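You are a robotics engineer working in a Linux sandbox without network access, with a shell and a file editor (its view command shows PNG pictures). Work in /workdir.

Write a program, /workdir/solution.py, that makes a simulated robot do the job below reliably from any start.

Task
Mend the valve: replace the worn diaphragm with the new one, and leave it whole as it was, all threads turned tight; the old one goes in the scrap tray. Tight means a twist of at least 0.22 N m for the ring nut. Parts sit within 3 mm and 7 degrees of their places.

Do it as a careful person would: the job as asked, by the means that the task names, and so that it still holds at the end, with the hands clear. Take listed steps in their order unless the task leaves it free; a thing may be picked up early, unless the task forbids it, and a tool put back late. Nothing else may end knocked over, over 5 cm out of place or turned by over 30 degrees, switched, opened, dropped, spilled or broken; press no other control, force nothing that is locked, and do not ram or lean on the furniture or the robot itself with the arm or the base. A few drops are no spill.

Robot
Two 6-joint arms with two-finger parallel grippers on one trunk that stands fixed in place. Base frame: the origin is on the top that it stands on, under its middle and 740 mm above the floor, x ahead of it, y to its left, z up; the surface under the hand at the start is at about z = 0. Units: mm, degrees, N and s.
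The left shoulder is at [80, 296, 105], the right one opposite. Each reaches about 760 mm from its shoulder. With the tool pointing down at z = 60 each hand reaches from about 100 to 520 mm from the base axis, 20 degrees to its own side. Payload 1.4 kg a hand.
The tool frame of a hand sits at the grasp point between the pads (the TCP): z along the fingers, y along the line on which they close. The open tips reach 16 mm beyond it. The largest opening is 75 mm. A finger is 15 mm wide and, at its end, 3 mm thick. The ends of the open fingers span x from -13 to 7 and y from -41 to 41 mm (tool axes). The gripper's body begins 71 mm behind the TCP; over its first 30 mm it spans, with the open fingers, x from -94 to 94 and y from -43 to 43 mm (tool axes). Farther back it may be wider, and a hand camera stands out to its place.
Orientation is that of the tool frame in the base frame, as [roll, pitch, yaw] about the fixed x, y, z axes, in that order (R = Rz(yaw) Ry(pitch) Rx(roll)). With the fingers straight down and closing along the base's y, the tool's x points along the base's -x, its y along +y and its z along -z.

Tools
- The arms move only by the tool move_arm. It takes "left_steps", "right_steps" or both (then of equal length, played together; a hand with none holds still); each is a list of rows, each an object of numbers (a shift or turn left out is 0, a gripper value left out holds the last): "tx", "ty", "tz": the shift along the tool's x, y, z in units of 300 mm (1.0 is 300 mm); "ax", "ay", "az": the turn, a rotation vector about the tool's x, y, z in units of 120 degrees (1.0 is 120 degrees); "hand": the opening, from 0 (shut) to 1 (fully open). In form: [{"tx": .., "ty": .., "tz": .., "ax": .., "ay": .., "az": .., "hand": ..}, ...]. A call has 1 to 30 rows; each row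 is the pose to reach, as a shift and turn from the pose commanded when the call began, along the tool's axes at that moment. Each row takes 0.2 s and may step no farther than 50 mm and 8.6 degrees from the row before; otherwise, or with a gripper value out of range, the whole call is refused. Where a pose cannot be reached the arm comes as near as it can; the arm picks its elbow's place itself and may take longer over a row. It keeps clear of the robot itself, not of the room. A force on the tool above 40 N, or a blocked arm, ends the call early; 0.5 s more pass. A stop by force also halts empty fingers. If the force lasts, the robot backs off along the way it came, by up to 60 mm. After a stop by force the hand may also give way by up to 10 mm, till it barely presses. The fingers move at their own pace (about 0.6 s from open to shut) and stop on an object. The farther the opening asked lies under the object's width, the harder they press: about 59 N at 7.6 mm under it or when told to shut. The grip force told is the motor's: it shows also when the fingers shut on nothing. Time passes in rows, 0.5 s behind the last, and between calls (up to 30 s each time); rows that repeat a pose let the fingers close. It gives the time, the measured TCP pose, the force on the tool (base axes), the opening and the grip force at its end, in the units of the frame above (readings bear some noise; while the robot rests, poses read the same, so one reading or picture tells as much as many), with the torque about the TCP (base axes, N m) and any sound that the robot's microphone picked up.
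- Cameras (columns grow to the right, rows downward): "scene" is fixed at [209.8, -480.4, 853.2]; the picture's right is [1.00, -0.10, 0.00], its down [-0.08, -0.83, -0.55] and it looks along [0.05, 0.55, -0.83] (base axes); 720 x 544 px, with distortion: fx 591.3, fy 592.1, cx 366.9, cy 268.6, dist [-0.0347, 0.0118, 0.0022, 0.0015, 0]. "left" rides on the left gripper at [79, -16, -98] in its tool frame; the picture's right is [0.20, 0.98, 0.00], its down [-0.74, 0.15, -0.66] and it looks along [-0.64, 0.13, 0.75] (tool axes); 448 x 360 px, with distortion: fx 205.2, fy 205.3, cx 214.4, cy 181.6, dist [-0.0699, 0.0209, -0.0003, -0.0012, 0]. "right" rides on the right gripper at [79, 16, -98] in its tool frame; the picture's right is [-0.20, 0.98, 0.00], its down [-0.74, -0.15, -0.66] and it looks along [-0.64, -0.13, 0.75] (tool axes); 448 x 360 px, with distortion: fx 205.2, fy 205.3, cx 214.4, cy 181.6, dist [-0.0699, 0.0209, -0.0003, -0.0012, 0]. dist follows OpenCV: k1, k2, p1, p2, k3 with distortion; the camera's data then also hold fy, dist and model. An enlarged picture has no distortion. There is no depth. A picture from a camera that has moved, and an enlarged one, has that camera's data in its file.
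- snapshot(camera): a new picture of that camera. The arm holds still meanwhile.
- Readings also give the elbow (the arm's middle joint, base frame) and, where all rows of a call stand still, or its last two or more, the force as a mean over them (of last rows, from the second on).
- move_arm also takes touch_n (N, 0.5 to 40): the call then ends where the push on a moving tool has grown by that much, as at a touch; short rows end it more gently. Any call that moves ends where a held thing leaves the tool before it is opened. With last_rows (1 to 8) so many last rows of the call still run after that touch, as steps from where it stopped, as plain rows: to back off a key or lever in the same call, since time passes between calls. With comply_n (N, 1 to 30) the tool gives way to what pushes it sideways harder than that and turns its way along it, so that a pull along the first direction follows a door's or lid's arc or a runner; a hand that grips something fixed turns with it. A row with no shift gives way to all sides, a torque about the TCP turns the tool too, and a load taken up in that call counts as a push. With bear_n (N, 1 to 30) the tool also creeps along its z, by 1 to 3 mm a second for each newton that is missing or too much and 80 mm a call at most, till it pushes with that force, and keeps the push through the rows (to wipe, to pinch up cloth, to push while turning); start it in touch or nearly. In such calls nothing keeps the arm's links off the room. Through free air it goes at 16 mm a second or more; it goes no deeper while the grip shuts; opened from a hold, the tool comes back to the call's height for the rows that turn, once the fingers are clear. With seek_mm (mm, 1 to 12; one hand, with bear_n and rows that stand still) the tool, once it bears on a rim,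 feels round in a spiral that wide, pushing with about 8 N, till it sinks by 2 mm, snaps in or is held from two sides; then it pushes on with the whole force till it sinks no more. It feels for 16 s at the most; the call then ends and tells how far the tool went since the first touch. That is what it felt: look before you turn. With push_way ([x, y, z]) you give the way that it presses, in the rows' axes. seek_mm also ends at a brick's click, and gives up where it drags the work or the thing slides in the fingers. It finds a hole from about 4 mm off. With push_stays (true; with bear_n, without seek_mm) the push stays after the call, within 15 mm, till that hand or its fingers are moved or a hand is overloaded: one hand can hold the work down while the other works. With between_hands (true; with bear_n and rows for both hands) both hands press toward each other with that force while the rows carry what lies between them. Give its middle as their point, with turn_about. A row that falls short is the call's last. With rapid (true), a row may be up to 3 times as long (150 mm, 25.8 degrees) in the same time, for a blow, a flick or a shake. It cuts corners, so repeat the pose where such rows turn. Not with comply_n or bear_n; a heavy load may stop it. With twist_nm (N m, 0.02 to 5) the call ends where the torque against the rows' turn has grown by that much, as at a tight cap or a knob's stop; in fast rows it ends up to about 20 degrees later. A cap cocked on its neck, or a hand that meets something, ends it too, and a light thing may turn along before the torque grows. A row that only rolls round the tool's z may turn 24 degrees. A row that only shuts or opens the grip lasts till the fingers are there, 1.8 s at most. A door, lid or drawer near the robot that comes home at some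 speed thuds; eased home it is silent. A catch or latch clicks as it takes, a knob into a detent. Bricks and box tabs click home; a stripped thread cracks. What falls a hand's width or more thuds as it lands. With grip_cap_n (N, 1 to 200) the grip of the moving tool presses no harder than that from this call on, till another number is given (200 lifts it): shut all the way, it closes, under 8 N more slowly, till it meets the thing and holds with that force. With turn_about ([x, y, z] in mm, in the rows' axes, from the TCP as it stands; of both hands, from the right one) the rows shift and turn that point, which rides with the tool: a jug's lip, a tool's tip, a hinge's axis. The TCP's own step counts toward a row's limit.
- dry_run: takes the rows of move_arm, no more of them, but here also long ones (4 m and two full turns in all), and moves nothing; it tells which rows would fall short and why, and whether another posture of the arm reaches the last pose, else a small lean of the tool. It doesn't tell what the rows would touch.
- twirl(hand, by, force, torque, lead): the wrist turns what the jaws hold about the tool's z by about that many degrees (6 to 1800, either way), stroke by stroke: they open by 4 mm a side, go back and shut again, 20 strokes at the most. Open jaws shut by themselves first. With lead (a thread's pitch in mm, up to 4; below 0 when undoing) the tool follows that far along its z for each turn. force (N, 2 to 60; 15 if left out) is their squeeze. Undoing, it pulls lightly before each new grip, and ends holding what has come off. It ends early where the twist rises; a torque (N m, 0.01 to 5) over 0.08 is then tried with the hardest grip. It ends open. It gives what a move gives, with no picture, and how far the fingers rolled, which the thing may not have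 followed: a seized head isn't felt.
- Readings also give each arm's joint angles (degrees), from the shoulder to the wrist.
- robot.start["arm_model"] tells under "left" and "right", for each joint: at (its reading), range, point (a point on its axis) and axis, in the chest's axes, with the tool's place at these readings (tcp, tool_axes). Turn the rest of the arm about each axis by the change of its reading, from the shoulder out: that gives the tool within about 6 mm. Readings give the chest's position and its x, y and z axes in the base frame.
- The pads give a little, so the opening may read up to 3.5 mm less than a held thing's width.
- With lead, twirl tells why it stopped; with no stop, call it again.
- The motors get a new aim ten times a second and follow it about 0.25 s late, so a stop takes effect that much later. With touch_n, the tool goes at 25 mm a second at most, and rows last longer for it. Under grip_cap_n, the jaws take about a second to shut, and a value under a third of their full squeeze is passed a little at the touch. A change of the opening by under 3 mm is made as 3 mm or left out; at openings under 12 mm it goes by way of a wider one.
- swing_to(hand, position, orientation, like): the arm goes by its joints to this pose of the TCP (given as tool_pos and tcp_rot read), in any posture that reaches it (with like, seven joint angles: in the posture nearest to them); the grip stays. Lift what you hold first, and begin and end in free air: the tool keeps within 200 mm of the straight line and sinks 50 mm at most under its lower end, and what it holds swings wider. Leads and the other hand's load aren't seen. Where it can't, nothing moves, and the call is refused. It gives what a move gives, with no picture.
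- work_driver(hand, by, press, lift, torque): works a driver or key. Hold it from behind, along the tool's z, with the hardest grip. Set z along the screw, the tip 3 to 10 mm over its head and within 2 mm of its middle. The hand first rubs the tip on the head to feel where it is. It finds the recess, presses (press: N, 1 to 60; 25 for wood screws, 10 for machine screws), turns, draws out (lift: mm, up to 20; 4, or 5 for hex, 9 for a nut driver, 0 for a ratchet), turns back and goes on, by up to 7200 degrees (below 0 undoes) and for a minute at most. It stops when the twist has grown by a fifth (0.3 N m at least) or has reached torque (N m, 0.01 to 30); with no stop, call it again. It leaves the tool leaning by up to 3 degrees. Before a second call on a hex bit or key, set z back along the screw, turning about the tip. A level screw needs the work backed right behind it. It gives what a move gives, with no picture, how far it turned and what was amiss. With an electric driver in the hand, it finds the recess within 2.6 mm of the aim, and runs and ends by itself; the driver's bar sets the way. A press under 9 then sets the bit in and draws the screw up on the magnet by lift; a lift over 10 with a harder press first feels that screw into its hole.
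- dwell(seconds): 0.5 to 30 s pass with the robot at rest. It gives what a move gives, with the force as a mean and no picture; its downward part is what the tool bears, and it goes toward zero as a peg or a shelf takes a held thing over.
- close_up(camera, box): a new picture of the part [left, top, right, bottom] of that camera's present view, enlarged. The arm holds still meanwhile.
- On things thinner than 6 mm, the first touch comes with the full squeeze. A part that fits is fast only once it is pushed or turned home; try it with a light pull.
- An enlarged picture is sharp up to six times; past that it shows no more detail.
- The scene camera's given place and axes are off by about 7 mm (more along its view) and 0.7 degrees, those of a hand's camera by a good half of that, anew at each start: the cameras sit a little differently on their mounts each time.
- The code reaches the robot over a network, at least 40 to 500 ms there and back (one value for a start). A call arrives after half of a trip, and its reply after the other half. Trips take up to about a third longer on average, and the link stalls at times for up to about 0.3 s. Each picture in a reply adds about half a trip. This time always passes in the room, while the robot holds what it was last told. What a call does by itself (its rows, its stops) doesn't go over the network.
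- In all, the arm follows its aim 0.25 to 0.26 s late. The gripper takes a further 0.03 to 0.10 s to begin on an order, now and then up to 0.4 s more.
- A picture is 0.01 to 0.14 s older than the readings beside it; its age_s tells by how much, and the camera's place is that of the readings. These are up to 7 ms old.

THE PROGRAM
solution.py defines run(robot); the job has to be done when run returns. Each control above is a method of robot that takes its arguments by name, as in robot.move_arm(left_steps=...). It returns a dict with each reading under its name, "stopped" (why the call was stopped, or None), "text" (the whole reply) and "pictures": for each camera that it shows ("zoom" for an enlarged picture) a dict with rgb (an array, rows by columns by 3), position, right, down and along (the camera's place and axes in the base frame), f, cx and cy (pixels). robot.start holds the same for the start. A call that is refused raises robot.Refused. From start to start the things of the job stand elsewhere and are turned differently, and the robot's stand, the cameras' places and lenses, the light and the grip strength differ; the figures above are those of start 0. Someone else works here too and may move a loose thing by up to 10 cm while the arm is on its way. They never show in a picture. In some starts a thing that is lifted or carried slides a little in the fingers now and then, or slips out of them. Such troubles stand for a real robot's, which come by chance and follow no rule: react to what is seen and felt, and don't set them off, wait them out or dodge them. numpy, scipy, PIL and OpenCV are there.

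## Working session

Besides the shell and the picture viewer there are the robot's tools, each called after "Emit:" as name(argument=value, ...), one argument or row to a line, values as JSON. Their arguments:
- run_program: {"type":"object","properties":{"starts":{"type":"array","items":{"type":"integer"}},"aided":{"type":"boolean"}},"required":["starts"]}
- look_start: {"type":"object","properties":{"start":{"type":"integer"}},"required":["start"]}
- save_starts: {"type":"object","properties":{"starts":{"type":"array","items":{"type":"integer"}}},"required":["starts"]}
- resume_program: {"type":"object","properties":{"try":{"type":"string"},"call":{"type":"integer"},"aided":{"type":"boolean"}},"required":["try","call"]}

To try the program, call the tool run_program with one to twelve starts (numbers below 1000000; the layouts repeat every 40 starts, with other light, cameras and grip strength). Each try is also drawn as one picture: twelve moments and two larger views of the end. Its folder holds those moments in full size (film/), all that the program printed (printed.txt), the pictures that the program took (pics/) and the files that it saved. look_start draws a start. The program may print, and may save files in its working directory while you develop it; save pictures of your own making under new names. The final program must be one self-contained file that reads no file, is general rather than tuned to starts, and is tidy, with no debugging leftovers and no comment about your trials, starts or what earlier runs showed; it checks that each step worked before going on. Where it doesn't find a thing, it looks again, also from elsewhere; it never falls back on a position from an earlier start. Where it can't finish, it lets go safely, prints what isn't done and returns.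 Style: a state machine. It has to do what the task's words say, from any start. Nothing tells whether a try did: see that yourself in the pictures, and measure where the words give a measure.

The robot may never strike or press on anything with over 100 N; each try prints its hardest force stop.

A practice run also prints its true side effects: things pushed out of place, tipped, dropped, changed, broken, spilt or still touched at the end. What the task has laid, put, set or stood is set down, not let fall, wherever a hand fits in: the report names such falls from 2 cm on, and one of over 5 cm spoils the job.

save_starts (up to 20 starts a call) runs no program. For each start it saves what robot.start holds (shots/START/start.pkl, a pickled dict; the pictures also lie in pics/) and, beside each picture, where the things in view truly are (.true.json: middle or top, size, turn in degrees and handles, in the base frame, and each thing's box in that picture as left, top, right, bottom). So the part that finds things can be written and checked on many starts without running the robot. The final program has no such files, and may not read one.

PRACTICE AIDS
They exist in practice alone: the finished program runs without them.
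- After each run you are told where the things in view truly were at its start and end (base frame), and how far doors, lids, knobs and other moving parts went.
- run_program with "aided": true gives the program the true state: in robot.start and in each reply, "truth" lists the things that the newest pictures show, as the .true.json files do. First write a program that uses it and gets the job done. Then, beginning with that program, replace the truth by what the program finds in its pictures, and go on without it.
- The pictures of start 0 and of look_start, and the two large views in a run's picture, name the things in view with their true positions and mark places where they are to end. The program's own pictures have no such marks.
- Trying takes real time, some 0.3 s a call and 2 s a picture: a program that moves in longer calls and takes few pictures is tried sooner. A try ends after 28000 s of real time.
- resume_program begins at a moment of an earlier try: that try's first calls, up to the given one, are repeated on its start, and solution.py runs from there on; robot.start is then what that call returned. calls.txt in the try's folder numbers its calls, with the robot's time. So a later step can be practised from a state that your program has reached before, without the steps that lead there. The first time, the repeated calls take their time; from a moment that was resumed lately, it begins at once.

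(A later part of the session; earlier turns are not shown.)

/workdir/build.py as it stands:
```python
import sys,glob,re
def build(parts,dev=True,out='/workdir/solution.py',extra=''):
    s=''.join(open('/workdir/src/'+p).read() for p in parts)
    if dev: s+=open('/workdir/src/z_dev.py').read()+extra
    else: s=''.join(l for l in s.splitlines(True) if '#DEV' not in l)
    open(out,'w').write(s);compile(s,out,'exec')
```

```bash
cd /workdir; cat src/d_bench.py src/z_dev.py
```

```text
# ------------------------------------------------------------------------------ the things

@dataclass(eq=False)
class Thing:
    """Something to be found by its colour. Its frame lies in the middle of its foot."""
    name: str
    shape: list
    colour: str
    turns: tuple = (0,)  # The turns about its z that are tried when it is sought.
    frame: np.ndarray = None
    seated: bool = False  # Whether it sits in the valve.

    @property
    def twirl(self):
        """How far its turn about z is left free in a fit."""
        return 15 if len(self.turns) > 1 else 0.01

    @property
    def top(self):
        return max(s.corners[:, 2].max() for s in self.shape)

    def solids(self):
        return [] if self.frame is None else placed(self.shape, self.frame)


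@dataclass(eq=False)
class Part(Thing):
    """A part of the valve, or the parts that are carried together."""
    width: float = 0  # Between the fingers.
    opening: float = 0  # Of the fingers, to pass over it.
    slack: float = 16  # By how much the fingers open to let it go.
    grip: float = 0  # Height of the grasp above its foot.
    seat: float = 0  # Height of its foot in the valve.
    entry: float = 0  # Height of its foot when it has just come clear of the valve.
    hanging: list = None  # Its shape in the air, where that differs.
    holder: Arm = None
    hold: np.ndarray = None  # Its frame in the holder's tool frame.

    @property
    def hover(self):
        """How far above the grasp the finger tips are well clear of it."""
        return self.top + 40 - self.grip

    def fills(self, arm):
        return abs(arm.opening - self.width) < 4

    def planned_hold(self, lean):
        return inverse(tool_pose((-3, 0, self.grip), 0, lean))

    def solids(self):
        return placed(self.hanging or self.shape, self.holder.tool @ self.hold) if self.holder else super().solids()


def diaphragm(name, colour):
    return Part(name, diaphragm_shape(colour), colour, width=13.5, opening=30, slack=9, grip=27, seat=62, entry=70)


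class Obstacles:
    """Solids as the upright prisms that hold them."""

    def __init__(self, solids):
        self.prisms = [(ConvexHull(s.corners[:, :2]).equations, s.corners[:, 2].max()) for s in solids]

    def gaps(self, points):
        """How far each point lies beside and above each prism."""
        beside = [(points[:, :2] @ edges[:, :2].T + edges[:, 2]).max(axis=1) for edges, _ in self.prisms]
        return np.array(beside), np.array([points[:, 2] - top for _, top in self.prisms])

    def clearance(self, points):
        return np.maximum(*self.gaps(points)).min()

    def lift(self, points):
        """How far the points must rise to pass well over everything near them."""
        beside, above = self.gaps(points)
        return np.max(18 - above[beside < 25], initial=0)


# ------------------------------------------------------------------------------- the bench

FOUND = 0.55  # The share of an outline that has to be seen.
CELL = 10
CELLS = np.stack(np.meshgrid(np.arange(0, 600, CELL), np.arange(-650, 650, CELL), 0), axis=-1)[:, :, 0]


class Bench:
    """What is known of the things on the mat, and how the arms get about among them."""

    def __init__(self, robot):
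        self.arms = [Arm(robot, "left"), Arm(robot, "right")]
        self.scene = Camera(robot, "scene")
        self.trunk = [lathe([(r, 0), (r, top)], "dark", at, 16, traced=False)
                      for at, r, top in [((0, 0), 45, 100)] + [(arm.base, 72, 165) for arm in self.arms]]
        self.body = Thing("valve body", BODY, "steel")
        self.tray = Thing("scrap tray", TRAY, "brass", turns=tuple(range(0, 180, 30)))
        self.worn, self.new = diaphragm("worn diaphragm", "brown"), diaphragm("new diaphragm", "white")
        self.piston = Part("piston", PISTON + placed(SPRING, pose((0, 0, 22))), "brass",
                           width=27.5, opening=50, grip=19, seat=76, entry=88)
        self.cylinder = Part("air cylinder", CYLINDER + NUT, "blue", width=36.5, opening=66, grip=40, seat=70,
                             entry=133, hanging=CYLINDER + placed(NUT, pose((0, 0, NUT_TIGHT - 70))))
        self.parts = [self.worn, self.new, self.piston, self.cylinder]
        self.bare = np.zeros(CELLS.shape[:2], bool)
        self.fitter = None  # The arm that works at the valve.

    def load(self, arm):
        return next((part for part in self.parts if part.holder is arm), None)

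    def solids(self, *but):
        return [s for thing in (self.body, self.tray, *self.parts) if thing not in but for s in thing.solids()]

    def around(self, thing):
        """Everything else that a picture of the thing may show."""
        return self.solids(thing) + [s for arm in self.arms for s in arm.fingers()]

    def in_valve(self, height):
        """The frame on the valve's axis at this height."""
        place = self.body.frame[:2, 3]
        return pose((*place, height), (0, 0, self.fitter.heading(place)))

    def seat(self, part):
        part.frame, part.seated, part.holder = self.in_valve(part.seat), True, None

    # ---- finding things

    def measure(self, camera, shape, guess, spread, others, span=0):
        """The shape's pose in a close-up of where it should be; None if it is not seen there."""
        picture = camera.close_up(apply(guess, corners_of(shape)), 6 + span)
        found, score = locate(picture, shape, guess, spread, others, span) if picture else (None, 0)
        return found if score > FOUND else None

    def sight(self, arm, doubt=1):
        """Correct the arm's readings by a look at the valve's body."""
        for doubt in (doubt, 3 * doubt):
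            found = self.measure(arm.camera, BODY, self.body.frame, np.repeat((3, 1), 3) * doubt,
                                 self.around(self.body), span=4 * doubt)
            if found is not None:
                arm.tool = self.body.frame @ inverse(found) @ arm.tool
                return
        raise Trouble("the valve is not seen")

    def spot(self, camera, thing, picture=None, doubt=1):
        """Seek the thing all over the camera's view. Returns whether it was found."""
        picture, others = picture or camera.snapshot(), self.around(thing)
        spread = np.r_[np.array([15, 15, 4, 1.5, 1.5]) * doubt, thing.twirl]
        span = 10 + np.ptp(corners_of(thing.shape), axis=0).max() / 8
        for place in patches(picture, thing.shape, thing.colour, others)[:3]:
            guesses = [pose(place, (0, 0, turn)) for turn in thing.turns]
            zoom = camera.close_up(np.vstack([apply(guess, corners_of(thing.shape)) for guess in guesses]), span)
            fits = [locate(zoom, thing.shape, guess, spread, others, span) for guess in guesses if zoom]
            frame, score = max(fits, key=lambda fit: fit[1], default=(None, 0))
            dev_spot(camera, thing, place, frame, score)  #DEV
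            if score > FOUND:
                thing.frame = frame
                return True
        return False

    def sweep(self):
        """The hands' cameras, each when it has come to its next point of view."""
        for arm in sorted(self.arms, key=lambda arm: self.load(arm) is not None):
            for swing in (-60, -5, 50):
                self.travel(arm, arm.lookout(swing * arm.outward))
                yield arm.camera

    def search(self, thing, doubt=1):
        if not any(self.spot(camera, thing, doubt=doubt) for camera in chain([self.scene], self.sweep(), [self.scene])):
            raise Trouble(f"the {thing.name} is not found")

    def find_valve(self):
        """Find the whole valve, choose the arm for it, and level both arms' readings by it."""
        self.body.frame = None
        for part in self.parts:
            part.frame = None
        shape = BODY + placed(self.cylinder.hanging, pose((0, 0, self.cylinder.seat)))
        valve = Thing("valve", shape, "blue", turns=tuple(range(0, 180, 30)))
        self.search(valve, doubt=3)
        place = valve.frame[:2, 3]
        self.arms.sort(key=lambda arm: length(place - arm.base))
        self.fitter = self.arms[0]
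        for arm in reversed(self.arms):
            self.travel(arm, arm.lookout(arm.heading(place)))
            if self.spot(arm.camera, valve, doubt=3):
                tip = np.degrees(np.cross(valve.frame[:3, 2], (0, 0, 1)))
                level = upright(nudge(valve.frame, np.r_[0, 0, 0, tip], arm.tool[:3, 3]))
                arm.tool = level @ inverse(valve.frame) @ arm.tool
            elif arm is self.fitter:
                raise Trouble("the valve is not seen from close by")
        self.body.frame = level
        for part in (self.worn, self.piston, self.cylinder):
            self.seat(part)

    def survey(self):
        """Note from all points of view where the mat is bare, and find the tray and the new diaphragm."""
        for camera in self.sweep():
            picture = camera.snapshot()
            self.bare |= picture.share(COLOUR_INDEX["mat"], picture.project(CELLS)) > 0.4
            for thing in (self.tray, self.new):
                if thing.frame is None:
                    self.spot(camera, thing, picture)
        for thing in (self.tray, self.new):
            if thing.frame is None:
                self.search(thing, doubt=2)

    # ---- choosing poses and ways

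    def stance(self, arm, part, hold, place, *but):
        """The best frame for the part to stand in at this place while it is held like this, or None."""
        obstacles, hand = Obstacles(self.solids(part, *but) + self.trunk), hand_points(part.opening)
        options = []
        for roll in range(-80, 81, 20):
            frame = pose(place, (0, 0, arm.heading(place) + roll))
            clearance = obstacles.clearance(apply(frame @ inverse(hold), hand))
            if clearance > 3:
                options.append((abs(roll) / 10 - min(clearance, 22), roll, frame))
        for _, _, frame in sorted(options):
            if all(arm.room(raised(frame, height) @ inverse(hold)) > 4 for height in (part.hover, 0)):
                return frame
        return None

    def fitting(self, arm, part, hold):
        """The part's frame on its seat, if it can be worked there while it is held like this; else None."""
        heights = (part.seat, part.entry + 12)
        if arm is self.fitter and all(arm.room(self.in_valve(z) @ inverse(hold)) > 1 for z in heights):
            return self.in_valve(part.seat)
        return None

    def free_spot(self, part, takers):
        """A frame on the bare mat where the part can be set down, and taken up again by these arms."""
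        arm, cells = part.holder, CELLS.reshape(-1, 3)
        apart = Obstacles(self.solids(part) + self.trunk).gaps(cells)[0].min(axis=0)
        known = ndimage.median_filter(self.bare, 3) | (apart < 35).reshape(self.bare.shape)
        room = ndimage.distance_transform_edt(np.pad(known, 1))[1:-1, 1:-1] * CELL
        bare = room.ravel()
        merit = np.minimum(apart, 100) - 0.2 * np.linalg.norm(cells - (arm.tool @ part.hold)[:3, 3], axis=1)
        for user in {arm, *takers}:
            outward = cells[:, :2] - user.base
            reach = np.linalg.norm(outward, axis=1)
            merit -= np.maximum(235 - reach, 0) + 0.3 * np.maximum(reach - 310, 0) + 2 * np.maximum(reach - 460, 0)
            # The gripper's body overhangs the spot on its outward side.
            beyond = (cells[:, :2] - cells[0, :2] + 45 * outward / np.maximum(reach, 1)[:, None]) / CELL
            bare = np.minimum(bare, ndimage.map_coordinates(room, beyond.T[::-1], order=1) - 15)
        merit += np.minimum(bare, 80)
        merit[(bare < 40) | (apart < 45)] = -np.inf
        for index in np.argsort(-merit)[:120:3]:
            frame = self.stance(arm, part, part.hold, cells[index]) if np.isfinite(merit[index]) else None
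            if frame is not None and all(self.stance(taker, part, part.planned_hold(LEAN), cells[index]) is not None
                                         for taker in takers):
                return frame
        raise Trouble(f"there is no free spot for the {part.name}")

    def way(self, arm, goal):
        """Poses along the straight line to the goal, but wide of the arm's base and over what is in between."""
        start, part = arm.tool, self.load(arm)
        points = hand_points(arm.opening)
        if part:
            points = np.vstack([points, apply(inverse(start), corners_of(part.solids()))[::4]])
        obstacles = Obstacles(self.solids(part) + self.trunk)
        ends = [end[:3, 3] - (*arm.base, 0) for end in (start, goal)]
        nearest = min(length(ends[0][:2]), length(ends[1][:2]), 230)
        first, last = (pose(turn=(0, 0, -bearing(end))) @ frame for end, frame in zip(ends, (start, goal)))
        frames = []
        for share in np.linspace(0, 1, 3 + int(length(ends[1] - ends[0]) / 22)):
            place = ends[0] + share * (ends[1] - ends[0])
            frame = nudge(first, share * gap(first, last))
            frame[:3, 3] = max(length(place[:2]), nearest), 0, place[2]
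            frames.append(pose((*arm.base, 0), (0, 0, bearing(place))) @ frame)
        heights = np.array([frame[2, 3] + obstacles.lift(apply(frame, points)) for frame in frames])
        heights = np.minimum(np.maximum.accumulate(heights), np.maximum.accumulate(heights[::-1])[::-1])
        heights = np.maximum(heights, np.r_[heights[:1], heights[:-1]].clip(max=heights[1:].max()))
        return [raised(frame, height - frame[2, 3]) for frame, height in zip(frames, heights)]

    def travel(self, arm, goal, opening=None):
        """Take the hand through free air to the goal, with the other arm out of its way."""
        self.go_home(*(other for other in self.arms if other is not arm))
        self.cross(arm, goal, opening)

    def cross(self, arm, goal, opening=None):
        first, *way = self.way(arm, goal)
        if first[2, 3] > arm.tool[2, 3] + 8:
            arm.go(first, pace=20)
        arm.go(*way, opening=opening)
        if way[-1][2, 3] > goal[2, 3] + 5:
            arm.go(goal, pace=20)

    def go_home(self, *arms):
        for arm in arms:
            if length(gap(arm.tool, arm.home)[:3]) > 40:
                self.cross(arm, arm.home)


# ------------------------------------------------------------------------------ development
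import json, pickle, base64, time, sys
np.set_printoptions(suppress=True, precision=2, linewidth=220)
DEV = dict(fit=0, call=0, truth={}, draw=True, tag="")
import builtins


def print(*a):
    with open("log.txt", "a") as f:
        builtins.print(*a, file=f)
    if a and a[0] in ("Trouble:", "Not done:"):
        builtins.print("#%d" % DEV["call"], " ".join(map(str, a))[:110])


def dev_keep(picture, shape, guess, spread, others, span):
    if DEV["draw"]:
        pack = lambda S: [(s.corners.astype(np.float32), s.colour, s.traced) for s in S]
        pickle.dump(dict(png=cv2.imencode(".png", picture.raw)[1].tobytes(), K=picture.matrix, place=picture.place, grey=picture.grey, shape=pack(shape), guess=guess, spread=spread, others=pack(others), span=span, who=sys._getframe(2).f_code.co_name), open("fit%03d.pkl" % (DEV["fit"] + 1), "wb"))


def dev_fit(picture, line, offsets, clarity, misses, step, H):
    DEV["fit"] += 1
    good = (clarity > 0.25) & (abs(misses) < 1.5)
    who = sys._getframe(2).f_code.co_name
    print("     fit", DEV["fit"], who, DEV["tag"], "n", len(good), "inl %.2f" % good.mean(), "x", step, "sd", np.sqrt(np.diag(np.linalg.inv(H))))
    if DEV["draw"]:
        im = picture.raw[:, :, ::-1].copy()
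        for u, g, c in zip(line.pixels, good, clarity):
            cv2.circle(im, tuple(np.round(u).astype(int)), 1, (0, 255, 0) if g else (255, 0, 255) if c > 0.25 else (0, 160, 255), -1)
        cv2.imwrite("fit%03d_%s.jpg" % (DEV["fit"], who), im, [1, 88])


STANDARD = ("time:", "chest") + tuple(s + k for s in ("left", "right") for k in ("_tool_pos", "_tcp_rot", "_ft_force", "_torque", "_gripper_width", "_finger_force", "_joint angles", "_elbow", " joints allow"))


def dev_move(arm, rows, options, lag):
    r, h = arm.reading, arm.side
    f = sys._getframe(2)
    names = []
    while f and len(names) < 3 and f.f_code.co_name != "run":
        if f.f_code.co_name not in ("steer", "send"):
            names.append(f.f_code.co_name)
        f = f.f_back
    extra = [l for l in r["text"].split("\n") if l and not l.startswith(STANDARD) and "mean force" not in l and l != r["stopped"]]
    print("#%d [%.0f] %s %s n%d %s: at %s lag %s F %s M %s w %s g %s" % (DEV["call"], r["time"], h[0], "<".join(names), len(rows), options or "", arm.tool[:3, 3].round(1), lag.round(1), r[h + "_ft_force"], r[h + "_torque"], r[h + "_gripper_width"], r[h + "_finger_force"]), ("STOP " + r["stopped"]) if r["stopped"] else "", extra or "")


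def dev_note(*a):
    print("     note", *a)


def dev_spot(camera, thing, place, frame, score):
    print("     spot", camera.name, thing.name, place.round(), "->", None if frame is None else (frame[:3, 3].round(1), round(tilt(frame), 1), round(bearing(frame[:3, 0]))), "score %.2f" % score)


class DevPickler(pickle.Pickler):
    def persistent_id(self, o):
        if isinstance(o, DevRobot): return "robot"
        if isinstance(o, type) and o.__module__ == __name__: return "class " + o.__name__
        if isinstance(o, State): return "state " + o.name
        if isinstance(o, np.ndarray) and o.dtype == np.uint8 and o.ndim == 3: return "picture %d %d" % o.shape[:2]


def dev_save(job):
    DevPickler(open("state%04d.pkl" % DEV["call"], "wb")).dump(job)


def dev_state(job):
    print("=== STATE", job.state.name, "call", DEV["call"], "real %.0f" % (time.time() - DEV.setdefault("t0", time.time())), "error", [(a.side, a.error.round(1)) for a in job.bench.arms])
    dev_save(job)
    if job.state.name == DEV.get("stop"):
        job.state = State.WITHDRAW
    if job.state.name == "UNDO_NUT" or DEV.get("stop"):
        dev_map(job.bench)
        print("   things", [(t.name, t.frame[:3, 3].round(), round(bearing(t.frame[:3, 0]))) for t in (job.bench.body, job.bench.tray, job.bench.new) if t.frame is not None])


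def dev_map(b):
    im = cv2.resize(np.dstack([b.bare * 255] * 3).astype(np.uint8), None, fx=4, fy=4, interpolation=cv2.INTER_NEAREST)
    for s in b.solids():
        cv2.polylines(im, [cv2.convexHull(((s.corners[:, :2] + (5, 655)) * 0.4).astype(np.int32))], True, (0, 0, 255))
    cv2.imwrite("map.jpg", im[::-1])


def dev_trouble(job):
    job.bench.scene.snapshot()


def dev_resume(robot):
    import io
    class U(pickle.Unpickler):
        def persistent_load(self, k):
            kind, *rest = k.split()
            return robot if kind == "robot" else globals()[rest[0]] if kind == "class" else State[rest[0]] if kind == "state" else np.zeros((int(rest[0]), int(rest[1]), 3), np.uint8)
    job = U(io.BytesIO(base64.b64decode(DEV["resume"]))).load()
    for a in job.bench.arms:
        a.reading = robot.start
    DEV["call"] = DEV["from"]
    return job


class DevRobot:
    def __init__(self, robot):
        self.robot, self.Refused = robot, robot.Refused
        self.start = dict(robot.start)

    def __getattr__(self, name):
        if name.startswith("__"):

        def call(**kw):
            r = getattr(self.robot, name)(**kw)
            DEV["call"] += 1
            for t in r.get("truth") or []:
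                if "centre" in t:
                    now = (t["centre"], t["tilt"], t["yaw"] if t["name"] == "ring nut" else 0)
                    if DEV["truth"].get(t["name"]) != now:
                        print("        TRUTH", t["name"], now[:2], t["yaw"])
                    DEV["truth"][t["name"]] = now
            return r
        return call
```

```bash
cd /workdir; cat src/b_vision.py; cat mk.py lg.py scan.py; ls runs | tail -14
```

```text
# --------------------------------------------------------------------------------- vision

# Mean and spread of log(red / green), log(blue / green) and log brightness, balanced on the mat.
COLOURS = {
    "mat": ((-0.29, -0.225, -0.2), (0.06, 0.045, 0.5)),
    "dark": ((-0.02, -0.07, -0.95), (0.07, 0.06, 0.55)),
    "steel": ((-0.04, -0.07, 0.1), (0.09, 0.06, 0.5)),
    "white": ((0.02, -0.08, 0.4), (0.05, 0.04, 0.45)),
    "red": ((1.0, -0.22, -0.6), (0.3, 0.18, 0.6)),
    "blue": ((-0.5, 0.45, -0.55), (0.28, 0.18, 0.6)),
    "brown": ((0.33, -0.44, -0.55), (0.09, 0.18, 0.5)),
    "brass": ((0.1, -1.1, -0.3), (0.16, 0.32, 0.55)),
}
COLOUR_INDEX = {name: index for index, name in enumerate(COLOURS)}
MEANS, SPREADS = np.array(list(COLOURS.values()), np.float32).swapaxes(0, 1)

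# Points on a shape's visible outline, with the colours expected inside and outside of it.
Outline = namedtuple("Outline", "points pixels normals inside outside")


def intrinsics(shot):
    return np.array([[shot["f"], 0, shot["cx"]], [0, shot.get("fy", shot["f"]), shot["cy"]], [0, 0, 1.0]])


def camera_pose(shot):
    axes = np.array([shot["right"], shot["down"], shot["along"]]).T
    return pose(shot["position"], Rotation.from_matrix(axes).as_rotvec(degrees=True))


def white_balance(shot):
    """The colour that grey has in this camera, judged by the green mat."""
    rgb = shot["rgb"][::3, ::3].reshape(-1, 3) + 1.0
    green = (rgb[:, 1] > 1.15 * rgb[:, 0]) & (rgb[:, 1] > 1.1 * rgb[:, 2]) & (rgb[:, 1] > 30)
    return np.median(rgb[green] if green.any() else rgb, axis=0) / (0.73, 1, 0.79)


def likeness(traits, colour):
    """From 0 to 1, how well pixels suit the colours with these indices."""
    excess = (((traits - MEANS[colour]) / SPREADS[colour]) ** 2).sum(axis=-1) - 2
    return (1 + np.maximum(excess, 0) / 6) ** -3


class Picture:
    """A picture without distortion, taken from a known pose."""

    def __init__(self, shot, place, grey):
        self.matrix, self.place = intrinsics(shot), place
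        rgb = shot["rgb"]
        if "dist" in shot:
            rgb = cv2.undistort(rgb, self.matrix, np.array(shot["dist"], float))
        self.raw, self.grey = rgb, grey  #DEV
        self.rgb = cv2.GaussianBlur(rgb.astype(np.float32), (0, 0), 0.8)
        logs = np.log((self.rgb + 2) / grey.astype(np.float32))
        self.traits = np.dstack([logs[..., 0] - logs[..., 1], logs[..., 2] - logs[..., 1],
                                 np.log(np.exp(logs).mean(axis=-1) / 0.84)])

    def project(self, points):
        seen = apply(inverse(self.place), points) @ self.matrix.T
        return seen[..., :2] / np.maximum(seen[..., 2:], 1e-3)

    def rays(self, pixels):
        rays = np.c_[pixels, np.ones(len(pixels))] @ np.linalg.inv(self.matrix).T @ self.place[:3, :3].T
        return rays / np.linalg.norm(rays, axis=1, keepdims=True)

    def scale(self, point):
        """Pixels to the millimetre at this point."""
        return self.matrix[0, 0] / max(apply(inverse(self.place), point)[2], 1)

    def within(self, pixels, border=0):
        return ((pixels >= border) & (pixels < np.array(self.rgb.shape[1::-1]) - 1 - border)).all(axis=-1)

    def share(self, colour, pixels):
        """How well these pixels suit the colours with these indices; 0 outside the picture."""
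        shown = self.within(pixels)
        column, row = np.moveaxis(np.where(shown[..., None], pixels, 0).round().astype(int), -1, 0)
        return likeness(self.traits[row, column], colour) * shown


def first_hits(picture, shape, pixels):
    """For each pixel the solid that it shows, or -1, and the distance to it."""
    origin, rays = picture.place[:3, 3], picture.rays(pixels)
    distances = []
    for piece in shape:
        slope = rays @ piece.planes[:, :3].T
        cut = -(piece.planes[:, :3] @ origin + piece.planes[:, 3]) / np.where(abs(slope) < 1e-9, 1e-9, slope)
        near = np.where(slope < 0, cut, -np.inf).max(axis=1)
        far = np.where(slope >= 0, cut, np.inf).min(axis=1)
        distances.append(np.where((near < far) & (near > 0), near, np.inf))
    nearest = np.min(distances, axis=0)
    return np.where(np.isfinite(nearest), np.argmin(distances, axis=0), -1), nearest


def outline(picture, shape, others=(), spacing=4):
    """The shape's outline as the picture should show it among the other solids."""
    samples = [np.empty((0, 6))]
    for index, piece in enumerate(shape):
        if not piece.traced or apply(inverse(picture.place), piece.corners)[:, 2].min() < 5:
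            continue
        pixels = picture.project(piece.corners)
        start = cv2.convexHull(pixels.astype(np.float32), returnPoints=False)[:, 0]
        end = np.roll(start, -1)
        edges = pixels[end] - pixels[start]
        sizes = np.linalg.norm(edges, axis=1)
        marks = np.r_[0, np.cumsum(sizes)]
        along = np.arange(spacing / 2, min(marks[-1], 5000), spacing)
        edge = np.searchsorted(marks, along) - 1
        part = ((along - marks[edge]) / sizes[edge])[:, None]
        points = piece.corners[start[edge]] * (1 - part) + piece.corners[end[edge]] * part
        normals = edges[edge, ::-1] * (1, -1) / sizes[edge, None]
        normals *= np.sign(((picture.project(points) - pixels.mean(axis=0)) * normals).sum(axis=1))[:, None]
        samples.append(np.c_[points, normals, np.full(len(edge), index)])
    samples = np.vstack(samples)
    samples = samples[picture.within(picture.project(samples[:, :3]), 4)]
    points, normals, owner = samples[:, :3], samples[:, 3:5], samples[:, 5]
    pixels, solids = picture.project(points), list(shape) + list(others)
    colours = np.array([COLOUR_INDEX[s.colour] for s in solids] + [COLOUR_INDEX["mat"]])
    inner, _ = first_hits(picture, solids, pixels - 1.5 * normals)
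    outer, behind = first_hits(picture, solids, pixels + 2.5 * normals)
    distance = np.linalg.norm(points - picture.place[:3, 3], axis=1)
    shown = (inner == owner) & (behind > distance - 1.5) & (colours[inner] != colours[outer])
    return Outline(points[shown], pixels[shown], normals[shown], colours[inner[shown]], colours[outer[shown]])


def profiles(layer, line, steps):
    """For each outline point the layer's values at these steps along its normal."""
    across = line.normals[:, None] * steps[:, None]
    spots = [(line.pixels + side * line.normals[:, ::-1] * (-1, 1))[:, None] + across for side in (-2, -1, 0, 1, 2)]
    return np.mean([cv2.remap(layer, spot.astype(np.float32), None, cv2.INTER_LINEAR, borderMode=cv2.BORDER_REPLICATE)
                    for spot in spots], axis=0)


def agreement(picture, shape, others):
    """The share of the shape's outline that lies right on an edge, whatever the colours there are."""
    line = outline(picture, shape, others)
    if len(line.points) < 30:
        return 0.0
    rgb = profiles(picture.rgb, line, np.arange(-7, 8))
    return float(np.mean(abs(np.linalg.norm(rgb[:, 2:] - rgb[:, :-2], axis=2).argmax(axis=1) - 6) <= 1))


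def edge_offsets(picture, line, reach):
    """How far along its normal each outline point finds its edge, and how clear that edge is."""
    band = int(np.clip(reach / 2, 3, 8))
    steps = np.arange(-reach - 3 * band, reach + band + 1)
    rows = np.arange(len(line.pixels))
    rgb, traits = profiles(picture.rgb, line, steps), profiles(picture.traits, line, steps)
    at = np.arange(3 * band, len(steps) - band)

    def bands(values):
        """Means just outside of each step, just inside of it, and deeper inside, where no gloss pales it."""
        sums = np.pad(np.cumsum(values, axis=1), ((0, 0), (1, 0))) / band
        return [sums[:, first + band] - sums[:, first] for first in (at + 1, at - band, at - 3 * band)]

    expected = MEANS[line.inside] - MEANS[line.outside]
    telling = expected / (SPREADS[line.inside] ** 2 + SPREADS[line.outside] ** 2)
    outer, inner, _ = bands(np.einsum("nsc,nc->ns", traits, telling) / (telling * expected).sum(axis=1)[:, None])
    own_outside, own_inside, own_deep = bands(likeness(traits, line.inside[:, None]))
    ground_outside, ground_inside, _ = bands(likeness(traits, line.outside[:, None]))
    clarity = np.sqrt(np.maximum(own_inside, 0.7 * own_deep)) * np.maximum.reduce([
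        np.clip(2.5 * (inner - outer), 0, 1) * np.sqrt(ground_outside),
        0.6 * (own_inside - own_outside), 0.8 * (ground_outside - ground_inside)])
    slope = np.pad(np.linalg.norm(rgb[:, 2:] - rgb[:, :-2], axis=2), ((0, 0), (1, 1)))
    best = (clarity * np.sqrt(slope[:, at] + 0.5) * np.exp(-0.5 * (steps[at] / (1.2 * reach)) ** 2)).argmax(axis=1)
    peak = at[best]
    for _ in range(2):
        climb = np.stack([slope[rows, peak + d] for d in (0, -1, 1)]).argmax(axis=0)
        peak = peak + climb.choose([0, -1, 1])
    before, top, after = (slope[rows, peak + d] for d in (-1, 0, 1))
    fraction = np.clip(0.5 * (before - after) / np.minimum(before - 2 * top + after, -1e-6), -0.5, 0.5)
    return steps[peak] + fraction, clarity[rows, best]


def best_slide(picture, line, axes, span):
    """How far to shift the outline along two axes to lay it best on the picture's colours."""
    slides = np.array(list(product(np.linspace(-span, span, 31), repeat=2)))
    pixels = picture.project(line.points + (slides @ axes)[:, None])
    depth = max(3, span / 15 * picture.scale(line.points.mean(axis=0))) * line.normals
    inner, outer = pixels - depth, pixels + depth
    score = picture.share(line.inside, inner) * (
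        1 + picture.share(line.outside, outer) - picture.share(line.inside, outer))
    return slides[score.mean(axis=1).argmax()]


def locate(picture, shape, guess, spread, others=(), span=0):
    """Fit a shape to the picture: its pose, and the share of its outline that was found.

    The spread tells how far the guess may be off, along and about its own axes.
    With a span, in mm, the shape is first sought that far around the guess.
    """
    middle = corners_of(shape).mean(axis=0)
    firmness = np.diag(1 / np.square(spread))
    scale = picture.scale(apply(guess, middle))

    def frame(step):
        return guess @ nudge(np.eye(4), step, middle)

    def motion(step, points):
        own = apply(inverse(frame(step)), points)
        return np.stack([picture.project(apply(frame(step + 1e-3 * axis), own)) - picture.project(points)
                         for axis in np.eye(6)], axis=-1) / 1e-3

    dev_keep(picture, shape, guess, spread, others, span)  #DEV
    step = np.zeros(6)
    line = outline(picture, placed(shape, guess), others, 6)
    if span and len(line.points):
        loosest = np.argsort(np.negative(spread[:3]), kind="stable")[:2]
        step[loosest] = best_slide(picture, line, guess[:3, loosest].T, span)
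    for reach in (8, 6, 4, 3, 2, 1.2, 0.8, 0.6)[0 if span > 10 else 2 if span else 4:]:
        reach = int(np.clip(reach * scale, 3, 30))
        line = outline(picture, placed(shape, frame(step)), others)
        if len(line.points) < 30:
            return guess, 0.0
        offsets, clarity = edge_offsets(picture, line, reach)
        slopes = np.einsum("ni,nij->nj", line.normals, motion(step, line.points))
        change = np.zeros(6)
        for round_ in range(12):
            misses, slack = offsets - slopes @ change, max(0.8, reach * 0.7 ** round_)
            weights = (clarity > 0.25) * clarity / (1 + (misses / slack) ** 2) ** 2 / (2 * max(1, slack)) ** 2
            change = np.linalg.solve(firmness + (slopes.T * weights) @ slopes,
                                     (slopes.T * weights) @ offsets - firmness @ step)
        step = step + change
    dev_fit(picture, line, offsets, clarity, misses, step, firmness + (slopes.T * weights) @ slopes)  #DEV
    found = float(np.mean((clarity > 0.25) & (abs(misses) < 1.5)))
    return frame(step), max(found, (found + agreement(picture, placed(shape, frame(step)), others)) / 2)


def patches(picture, shape, colour, others):
    """Where on the mat the shape may stand, by patches of its colour and size; the likeliest first."""
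    corners = corners_of([s for s in shape if s.colour == colour])
    middle, origin = corners.mean(axis=0), picture.place[:3, 3]
    ground = lathe([(1.3 * abs(corners_of(shape)[:, :2]).max() + 10, z) for z in (0, 1)], "mat").corners
    mask = ndimage.binary_closing(likeness(picture.traits, COLOUR_INDEX[colour]) > 0.35)
    count, _, stats, centres = cv2.connectedComponentsWithStats(mask.astype(np.uint8))
    found = []
    for index in range(1, count):
        area, ray = stats[index, cv2.CC_STAT_AREA], picture.rays(centres[[index]])[0]
        if area < 8 or ray[2] > -0.05:
            continue
        place = origin + ray * (middle[2] - origin[2]) / ray[2] - middle
        filled = area / cv2.contourArea(cv2.convexHull(picture.project(corners + place).astype(np.float32)))
        if not (0.15 < filled < 3 and place[0] > -50 and length(place) < 900):
            continue
        on_mat = sum(picture.share(COLOUR_INDEX[floor], picture.project(ground + place)).mean()
                     for floor in ("mat", "brass") if floor != colour)
        hit = first_hits(picture, others, centres[[index]])[0][0]
        if on_mat > 0.05 and (hit < 0 or others[hit].colour != colour):
            found.append((abs(np.log(filled)) - 2 * on_mat, index, place))
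    return [place for _, _, place in sorted(found)]


class Camera:
    def __init__(self, robot, name):
        self.robot, self.name = robot, name
        self.lens = robot.start["pictures"][name]
        self.grey = white_balance(self.lens)
        self.place = camera_pose(self.lens)

    def snapshot(self):
        shot = self.robot.snapshot(camera=self.name)["pictures"][self.name]
        return Picture(shot, self.place, self.grey)

    def close_up(self, points, margin):
        """An enlarged picture of the points and so many mm around them; None if they are out of view."""
        seen = apply(inverse(self.place), points)
        if seen[:, 2].min() < 10:
            return None
        pixels = cv2.projectPoints(seen, np.zeros(3), np.zeros(3), intrinsics(self.lens),
                                   np.array(self.lens["dist"], float))[0][:, 0]
        border = margin * self.lens["f"] / seen[:, 2].mean()
        low = np.maximum(pixels.min(axis=0) - border, 0)
        high = np.minimum(pixels.max(axis=0) + border, self.lens["rgb"].shape[1::-1])
        if (high - low).min() < 16:
            return None
        box = [int(round(edge)) for edge in (*low, *high)]
        return Picture(self.robot.close_up(camera=self.name, box=box)["pictures"]["zoom"], self.place, self.grey)
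"""mk.py [final] [stop=STATE] [resume=run/stateNNNN.pkl] [nodraw] [extra=file]"""
import sys,base64,re
from build import build
P=['a_geometry.py','b_vision.py','c_arm.py','d_bench.py','e_job.py']
extra=''
for a in sys.argv[1:]:
    k,_,v=a.partition('=')
    if k=='stop': extra+='\nDEV["stop"]=%r\n'%v
    if k=='nodraw': extra+='\nDEV["draw"]=False\n'
    if k=='extra': extra+=open(v).read()
    if k=='resume': extra+='\nDEV["resume"]=%r\nDEV["from"]=%d\n'%(base64.b64encode(open(v,'rb').read()).decode(),int(re.search(r'state(\d+)',v)[1]))
build(P,dev='final' not in sys.argv,extra=extra)
"""lg.py run [from_call to_call] [-f: with fits] [-t: with truth] [-w width]"""
import sys,re,glob
a=[x for x in sys.argv[1:] if not x.startswith('-')];fl=[x for x in sys.argv[1:] if x.startswith('-')]
d=sorted(glob.glob('/workdir/runs/*'+a[0]))[-1]
lo,hi=(int(a[1]),int(a[2])) if len(a)>2 else (0,10**9)
call=0
import os
for l in open(d+('/log.txt' if os.path.exists(d+'/log.txt') else '/printed.txt')):
    l=l.rstrip()
    m=re.match(r'#(\d+)',l) or re.match(r'=== STATE \w+ call (\d+)',l)
    if m: call=int(m[1])
    if not lo<=call<=hi: continue
    s=l.strip()
    if s.startswith('fit') and '-f' not in fl: continue
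    if s.startswith('TRUTH') and '-t' not in fl: continue
    if '-s' in fl and (s.startswith('#') or s.startswith('spot')): continue
    l=re.sub(r' sd \[.*','',l) if '-d' not in fl else l
    l=re.sub(r"\{'(\w+)': ([\d.]+)\}",r'\1=\2',l).replace('array','')
    l=re.sub(r'STOP stopped in row (\d+) \(\w+ hand\): (.{0,38}).*',r'STOP r\1 \2',l)
    if '-l' not in fl: l=re.sub(r' lag \[[^\]]*\]','',l)
    if '-m' not in fl: l=re.sub(r' F \[[^,]*,[^,]*, ([^\]]*)\] M \[[^,]*,[^,]*, ([^\]]*)\]',r' Fz \1 Mz \2',l)
    print(re.sub(r' +',' ',l).replace('[ ','[')[:200])
import sys,re,glob,os,numpy as np
for r in sorted(glob.glob('/workdir/runs/'+sys.argv[1]+'*')):
    out=[];call=0;pos={};rises=[];last=''
    for l in open(r+'/log.txt'):
        m=re.match(r'#(\d+)',l)
        if m: call=m[1]
        if 'note hold' in l:
            a,b=re.findall(r'\[([^\]]*)\]',l);a=list(map(float,a.split()));b=list(map(float,b.split()))
            if max(map(abs,b[1:3]))>1.8 or abs(b[0])>3.5 or max(map(abs,b[3:]))>4 or max(a)<0.7: out.append(f'#{call} hold {max(a)} {b[:5]}')
        if 'note released None' in l: out.append(f'#{call} released unseen')
        if 'note stands' in l and abs(float(re.findall(r'\[([^\]]*)\]',l)[0].split()[2]))>4: out.append(f'#{call} '+l.strip()[5:40])
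        if l.startswith('Trouble'): out.append(f'#{call} '+l[9:70].strip())
        if l.startswith('Done') or l.startswith('Not done'): last=l.strip()[:40]
        m=re.match(r'\s+TRUTH (.*?) \(\[(.*?)\], (\d+)\)',l)
        if m:
            p=np.array(eval(m[2]));n=m[1]
            if n in('scrap tray','leaflet') and n in pos and np.linalg.norm(p-pos[n])>1.5: out.append(f'#{call} {n} moved {p-pos[n]}')
            if n in pos and p[2]<40 and pos[n][2]==p[2] and np.linalg.norm(p-pos[n])>9 and n not in('scrap tray','leaflet'): out.append(f'#{call} {n} moved {p-pos[n]}')
            if int(m[3])>12: out.append(f'#{call} {n} tilt {m[3]}')
            pos[n]=p
    print(os.path.basename(r),'|',last,'|','; '.join(out)[:420])
023_start111
024_start105
025_start120
025_start121
025_start122
025_start123
025_start125
025_start126
025_start127
025_start129
025_start131
025_start133
025_start134
025_start135
```

```bash
cd /workdir; for s in 122 127 133 135; do echo == $s; grep -n "Trouble" runs/025_start$s/log.txt | head; done; python3 lg.py 025_start133 40 75 -m | head -70
```

```text
== 122
114:Trouble: the fingers missed the nut
136:Trouble: the fingers missed the nut
158:Trouble: the fingers missed the nut
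== 127
112:Trouble: the fingers missed the nut
== 133
82:Trouble: the fingers missed the nut
105:Trouble: the fingers missed the nut
127:Trouble: the fingers missed the nut
== 135
91:Trouble: the fingers missed the nut
114:Trouble: the fingers missed the nut
137:Trouble: the fingers missed the nut
#40 [68] r open<release<straddled n1 : at [308.6 -202.5 82.4] F [-3.0, -1.0, -1.7] M [-0.05, -0.02, 0.08] w 72.0 g 0.0
#41 [70] r go<straddled<__exit__ n4 : at [310. -201.2 110.8] F [-4.8, -3.1, -3.0] M [0.05, -0.04, 0.06] w 72.0 g 0.2
#42 [72] r roll<release<straddled n6 : at [310.2 -200.8 113.3] F [-4.8, -1.9, -3.1] M [0.02, -0.01, -0.06] w 72.0 g 0.0
#43 [73] r go<straddled<__exit__ n6 : at [311. -200.7 178.8] F [-1.6, -1.0, -3.5] M [0.05, -0.05, 0.07] w 72.0 g 0.2
Trouble: the fingers missed the nut
=== STATE UNDO_NUT call 44 real 106 error [('right', ([1. , -6.8, -0.1, -2.3, 1.7, 0.5])), ('left', ([-0. , -0. , -2. , 0.7, -0.4, 0. ]))]
 things [('valve body', ([310., -201., 0.]), -4), ('scrap tray', ([251., -333., 1.]), 147), ('new diaphragm', ([181., -140., 0.]), 0)]
#45 [74] r go<cross<travel n2 : at [311.5 -201. 181.3] F [-2.1, -0.6, -3.8] M [0.02, -0.03, -0.03] w 74.9 g 0.1
#47 [78] r go<straddled<__enter__ n14 touch_n=15: at [311.3 -199.3 119.4] F [-3.8, 0.8, -0.6] M [-0.02, -0.04, -0.04] w 74.9 g 0.1
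#49 [80] r settle<straddled<__enter__ n1 : at [310. -201.2 114.8] F [4.2, 2.5, 2.2] M [-0.02, 0.06, 0.01] w 74.9 g 0.1
#50 [81] r shift<glide<straddled n4 touch_n=15: at [310.4 -201.7 102.2] F [0.7, 0.9, 1.7] M [-0.08, 0.01, -0.05] w 74.9 g 0.0
#51 [82] r shift<glide<straddled n4 touch_n=15: at [310.4 -201.4 87.9] F [0.0, 0.9, 1.0] M [-0.04, -0.02, -0.05] w 74.9 g 0.0
 note nut [310.23 -201.1 63.19] 0.2600899176809251
#55 [85] r roll<release<grip n6 : at [311.5 -202.5 83.3] F [5.6, 2.1, 1.8] M [-0.1, 0.07, 0.0] w 74.9 g 0.1
#56 [86] r settle<grip<undo n1 : at [310.9 -201.4 83. ] F [3.3, -0.4, 0.8] M [0.0, 0.02, 0.04] w 74.9 g 0.1
#57 [92] r grip<grip<undo n1 grip_cap_n=40: at [311.1 -202.8 83.2] F [-4.5, -1.9, -1.5] M [0.36, -2.06, -0.09] w 63.4 g 30.9
#58 [92] r open<release<straddled n1 : at [309.8 -202.1 82. ] F [-2.4, -1.3, -1.3] M [-0.07, -0.07, 0.06] w 72.4 g 0.1
#59 [94] r go<straddled<__exit__ n4 : at [308.6 -202.6 108.9] F [-1.5, 0.0, -2.4] M [0.02, -0.04, 0.03] w 72.4 g 0.0
#60 [95] r roll<release<straddled n5 : at [309.8 -202.4 113.3] F [-1.7, -1.8, 0.2] M [0.0, 0.04, -0.06] w 72.4 g 0.1
#61 [97] r go<straddled<__exit__ n7 : at [311.7 -200.1 181.1] F [0.0, -0.9, -1.4] M [0.05, -0.02, 0.03] w 72.4 g 0.0
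Trouble: the fingers missed the nut
=== STATE UNDO_NUT call 62 real 142 error [('right', ([1.1, -5.7, 0. , -2.5, 1.9, 0.7])), ('left', ([-0. , -0. , -2. , 0.7, -0.4, 0. ]))]
 things [('valve body', ([310., -201., 0.]), -4), ('scrap tray', ([251., -333., 1.]), 147), ('new diaphragm', ([181., -140., 0.]), 0)]
#63 [98] r go<cross<travel n2 : at [311.8 -200. 183.2] F [1.4, 0.1, -0.8] M [0.0, 0.02, -0.01] w 74.9 g 0.0
#65 [102] r go<straddled<__enter__ n14 touch_n=15: at [312.3 -199.9 120.3] F [-1.8, -0.7, -0.3] M [0.0, 0.0, -0.03] w 74.9 g 0.1
#67 [104] r settle<straddled<__enter__ n1 : at [308.7 -200.9 113.1] F [2.0, 1.1, 1.9] M [-0.05, 0.04, -0.02] w 74.9 g 0.0
#68 [105] r shift<glide<straddled n4 touch_n=15: at [310.7 -200.5 102.5] F [-0.4, 0.5, 1.4] M [-0.06, 0.04, -0.06] w 74.9 g 0.0
#69 [106] r shift<glide<straddled n4 touch_n=15: at [310.8 -200.6 87.8] F [-1.1, 0.8, 1.2] M [-0.04, 0.02, -0.06] w 74.9 g 0.0
 note nut [310.05 -201.11 63.16] 0.3678712051248346
#73 [109] r roll<release<grip n6 : at [310.5 -200.5 83.6] F [3.1, -0.1, -0.2] M [-0.05, 0.02, 0.03] w 74.9 g 0.1
#74 [115] r grip<grip<undo n1 grip_cap_n=40: at [310.6 -200.6 83.3] F [-5.3, -1.3, -3.1] M [0.48, -2.2, -0.06] w 63.0 g 32.5
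#75 [116] r open<release<straddled n1 : at [309. -201.2 83.2] F [-2.4, -0.5, -2.1] M [-0.03, -0.06, 0.05] w 72.0 g 0.1
```

```bash
cd /workdir; python3 lg.py 025_start133 26 39 -m -t | head -40; echo; python3 lg.py 025_start122 40 60 -m -t | head -50; ls runs/025_start133 runs/025_start133/film | head -60
```

```text
#26 [47] l go<cross<travel n9 : at [181.2 444.1 190.6] F [0.1, -1.5, -1.0] M [0.05, 0.04, 0.0] w 74.9 g 0.0
Done: things found
=== STATE UNDO_NUT call 27 real 67 error [('right', ([0. , 0. , -1.5, -3.1, 1.9, -0. ])), ('left', ([-0. , -0. , -2. , 0.7, -0.4, 0. ]))]
 things [('valve body', ([310., -201., 0.]), -4), ('scrap tray', ([251., -333., 1.]), 147), ('new diaphragm', ([181., -140., 0.]), 0)]
#28 [51] r go<cross<travel n14 : at [307.7 -200.5 183.7] F [-4.0, -2.8, -5.9] M [0.1, -0.02, -0.04] w 74.9 g 0.1
#30 [54] r go<straddled<__enter__ n14 touch_n=15: at [310.5 -199.2 119. ] F [1.7, -0.1, 2.3] M [0.0, 0.06, -0.04] w 74.9 g 0.0
#32 [56] r settle<straddled<__enter__ n1 : at [310.2 -201.1 113.6] F [1.1, -0.3, 1.0] M [-0.01, 0.06, -0.02] w 74.9 g 0.1
#33 [57] r shift<glide<straddled n4 touch_n=15: at [310.1 -200.8 101. ] F [1.6, -0.9, -0.2] M [0.0, 0.0, -0.04] w 74.9 g 0.0
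#34 [59] r shift<glide<straddled n4 touch_n=15: at [309.8 -200.7 88. ] F [-0.2, 0.2, 1.8] M [-0.02, 0.01, 0.01] w 74.9 g 0.2
 note nut [310.05 -201.16 63.33] 0.19348636067520772
#38 [61] r roll<release<grip n6 : at [310.9 -201.4 82.9] F [3.0, 1.0, 1.6] M [-0.03, 0.07, 0.03] w 74.9 g 0.1
 TRUTH air cylinder ([311.0, -200.0, 107.0], 1) -92.0
#39 [67] r grip<grip<undo n1 grip_cap_n=40: at [310.8 -202. 82.8] F [-5.9, -1.0, -3.0] M [0.45, -2.56, -0.1] w 64.1 g 39.3
 TRUTH air cylinder ([311.0, -200.0, 107.0], 0) -92.0

#42 [83] r roll<release<grip n6 : at [309.5 -148.4 84. ] F [3.7, 1.5, 1.3] M [0.0, 0.04, 0.07] w 74.9 g 0.1
#43 [84] r settle<grip<undo n1 : at [310.4 -147.8 83.8] F [1.0, -0.1, 0.8] M [-0.02, 0.01, 0.03] w 74.9 g 0.0
#44 [87] r grip<grip<undo n1 grip_cap_n=40: at [314.4 -145.6 84.5] F [0.7, -0.2, -0.3] M [0.01, 0.06, 0.12] w 53.3 g 32.2
 TRUTH ring nut ([310.0, -150.0, 73.0], 0) 18.0
#45 [89] r roll<undo<<lambda> n6 : at [307.6 -149.1 81.6] F [-6.2, -4.6, -0.2] M [0.23, -0.01, -0.13] w 53.3 g 31.8
 TRUTH ring nut ([310.0, -150.0, 73.0], 0) 19.0
#46 [90] r shift<undo<<lambda> n1 : at [307.6 -149.1 81.6] F [-4.7, -3.4, 0.2] M [0.16, -0.03, -0.06] w 53.3 g 32.2
 TRUTH ring nut ([310.0, -150.0, 73.0], 0) 129.0
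#47 [92] r roll<undo<<lambda> n6 : at [312.9 -150.9 82.8] F [2.9, 1.4, 0.7] M [0.36, -0.15, -0.07] w 53.0 g 31.4
#48 [93] r shift<undo<<lambda> n1 : at [312.9 -150.9 82.7] F [3.6, 1.9, 0.1] M [0.15, -0.05, -0.04] w 53.0 g 31.5
#49 [95] r open<release<grip n1 : at [312.9 -150.8 82.7] F [3.0, 0.9, 0.7] M [-0.05, 0.02, -0.07] w 72.0 g 0.0
#50 [98] r roll<release<grip n10 : at [312.1 -147.1 84.4] F [2.9, 1.9, 0.8] M [-0.08, 0.09, 0.07] w 72.0 g 0.0
#51 [99] r settle<grip<undo n1 : at [312.2 -147.1 84.1] F [3.7, 2.2, 3.7] M [-0.11, 0.05, 0.02] w 72.0 g 0.6
#52 [100] r settle<grip<undo n1 : at [312.6 -147.1 84.2] F [1.1, 0.8, 0.8] M [-0.07, -0.01, 0.05] w 72.0 g 0.0
#53 [102] r grip<grip<undo n1 grip_cap_n=25: at [314. -145.6 85.1] F [-0.2, 0.8, 0.5] M [-0.06, -0.08, 0.04] w 54.0 g 21.1
 TRUTH ring nut ([310.0, -150.0, 74.0], 0) -123.0
#54 [104] r roll<undo<<lambda> n6 : at [307.3 -149.4 82. ] F [-3.3, -4.3, -0.6] M [0.23, 0.11, -0.1] w 54.0 g 21.5
#55 [105] r shift<undo<<lambda> n1 : at [307.3 -149.5 82.1] F [-3.3, -1.9, 0.3] M [0.23, 0.06, -0.07] w 54.0 g 20.9
 TRUTH ring nut ([310.0, -150.0, 74.0], 0) -13.0
#56 [108] r roll<undo<<lambda> n6 : at [312.9 -151.1 82.5] F [4.5, 3.2, 1.7] M [-0.02, 0.16, -0.09] w 54.0 g 20.8
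#57 [109] r shift<undo<<lambda> n1 : at [312.8 -151.1 82.4] F [2.7, 1.2, 0.8] M [-0.13, 0.23, -0.05] w 54.0 g 21.2
#58 [110] r open<release<grip n1 : at [312.6 -151. 82.3] F [1.4, 0.7, 1.5] M [-0.08, -0.05, -0.03] w 72.0 g 0.0
#59 [113] r roll<release<grip n11 : at [311.4 -147.6 83.3] F [1.0, 0.6, -0.2] M [-0.02, -0.08, 0.08] w 72.0 g 0.3
 TRUTH air cylinder ([312.0, -150.0, 108.0], 3) -91.0
#60 [119] r grip<grip<undo n1 grip_cap_n=25: at [311.3 -148. 82.3] F [-3.7, 0.0, -1.8] M [0.39, -1.58, -0.13] w 61.2 g 24.9
 TRUTH air cylinder ([310.0, -150.0, 107.0], 0) -91.0
runs/025_start133:
calls.txt
film
film.png
fit001.pkl
fit001_calibrate.jpg
fit002.pkl
fit002_calibrate.jpg
fit003.pkl
fit003_calibrate.jpg
fit004.pkl
fit004_calibrate.jpg
fit005.pkl
fit005_calibrate.jpg
fit006.pkl
fit006_calibrate.jpg
fit007.pkl
fit007_calibrate.jpg
fit008.pkl
fit008_calibrate.jpg
fit009.pkl
fit009_calibrate.jpg
fit010.pkl
fit010_calibrate.jpg
fit011.pkl
fit011_spot.jpg
fit012.pkl
fit012_spot.jpg
fit013.pkl
fit013_spot.jpg
fit014.pkl
fit014_spot.jpg
fit015.pkl
fit015_spot.jpg
fit016.pkl
fit016_spot.jpg
fit017.pkl
fit017_spot.jpg
fit018.pkl
fit018_spot.jpg
fit019.pkl
fit019_spot.jpg
fit020.pkl
fit020_spot.jpg
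fit021.pkl
fit021_spot.jpg
fit022.pkl
fit022_spot.jpg
fit023.pkl
fit023_spot.jpg
fit024.pkl
fit024_spot.jpg
fit025.pkl
fit025_spot.jpg
fit026.pkl
fit026_spot.jpg
fit027.pkl
fit027_spot.jpg
fit028.pkl
fit028_spot.jpg
```

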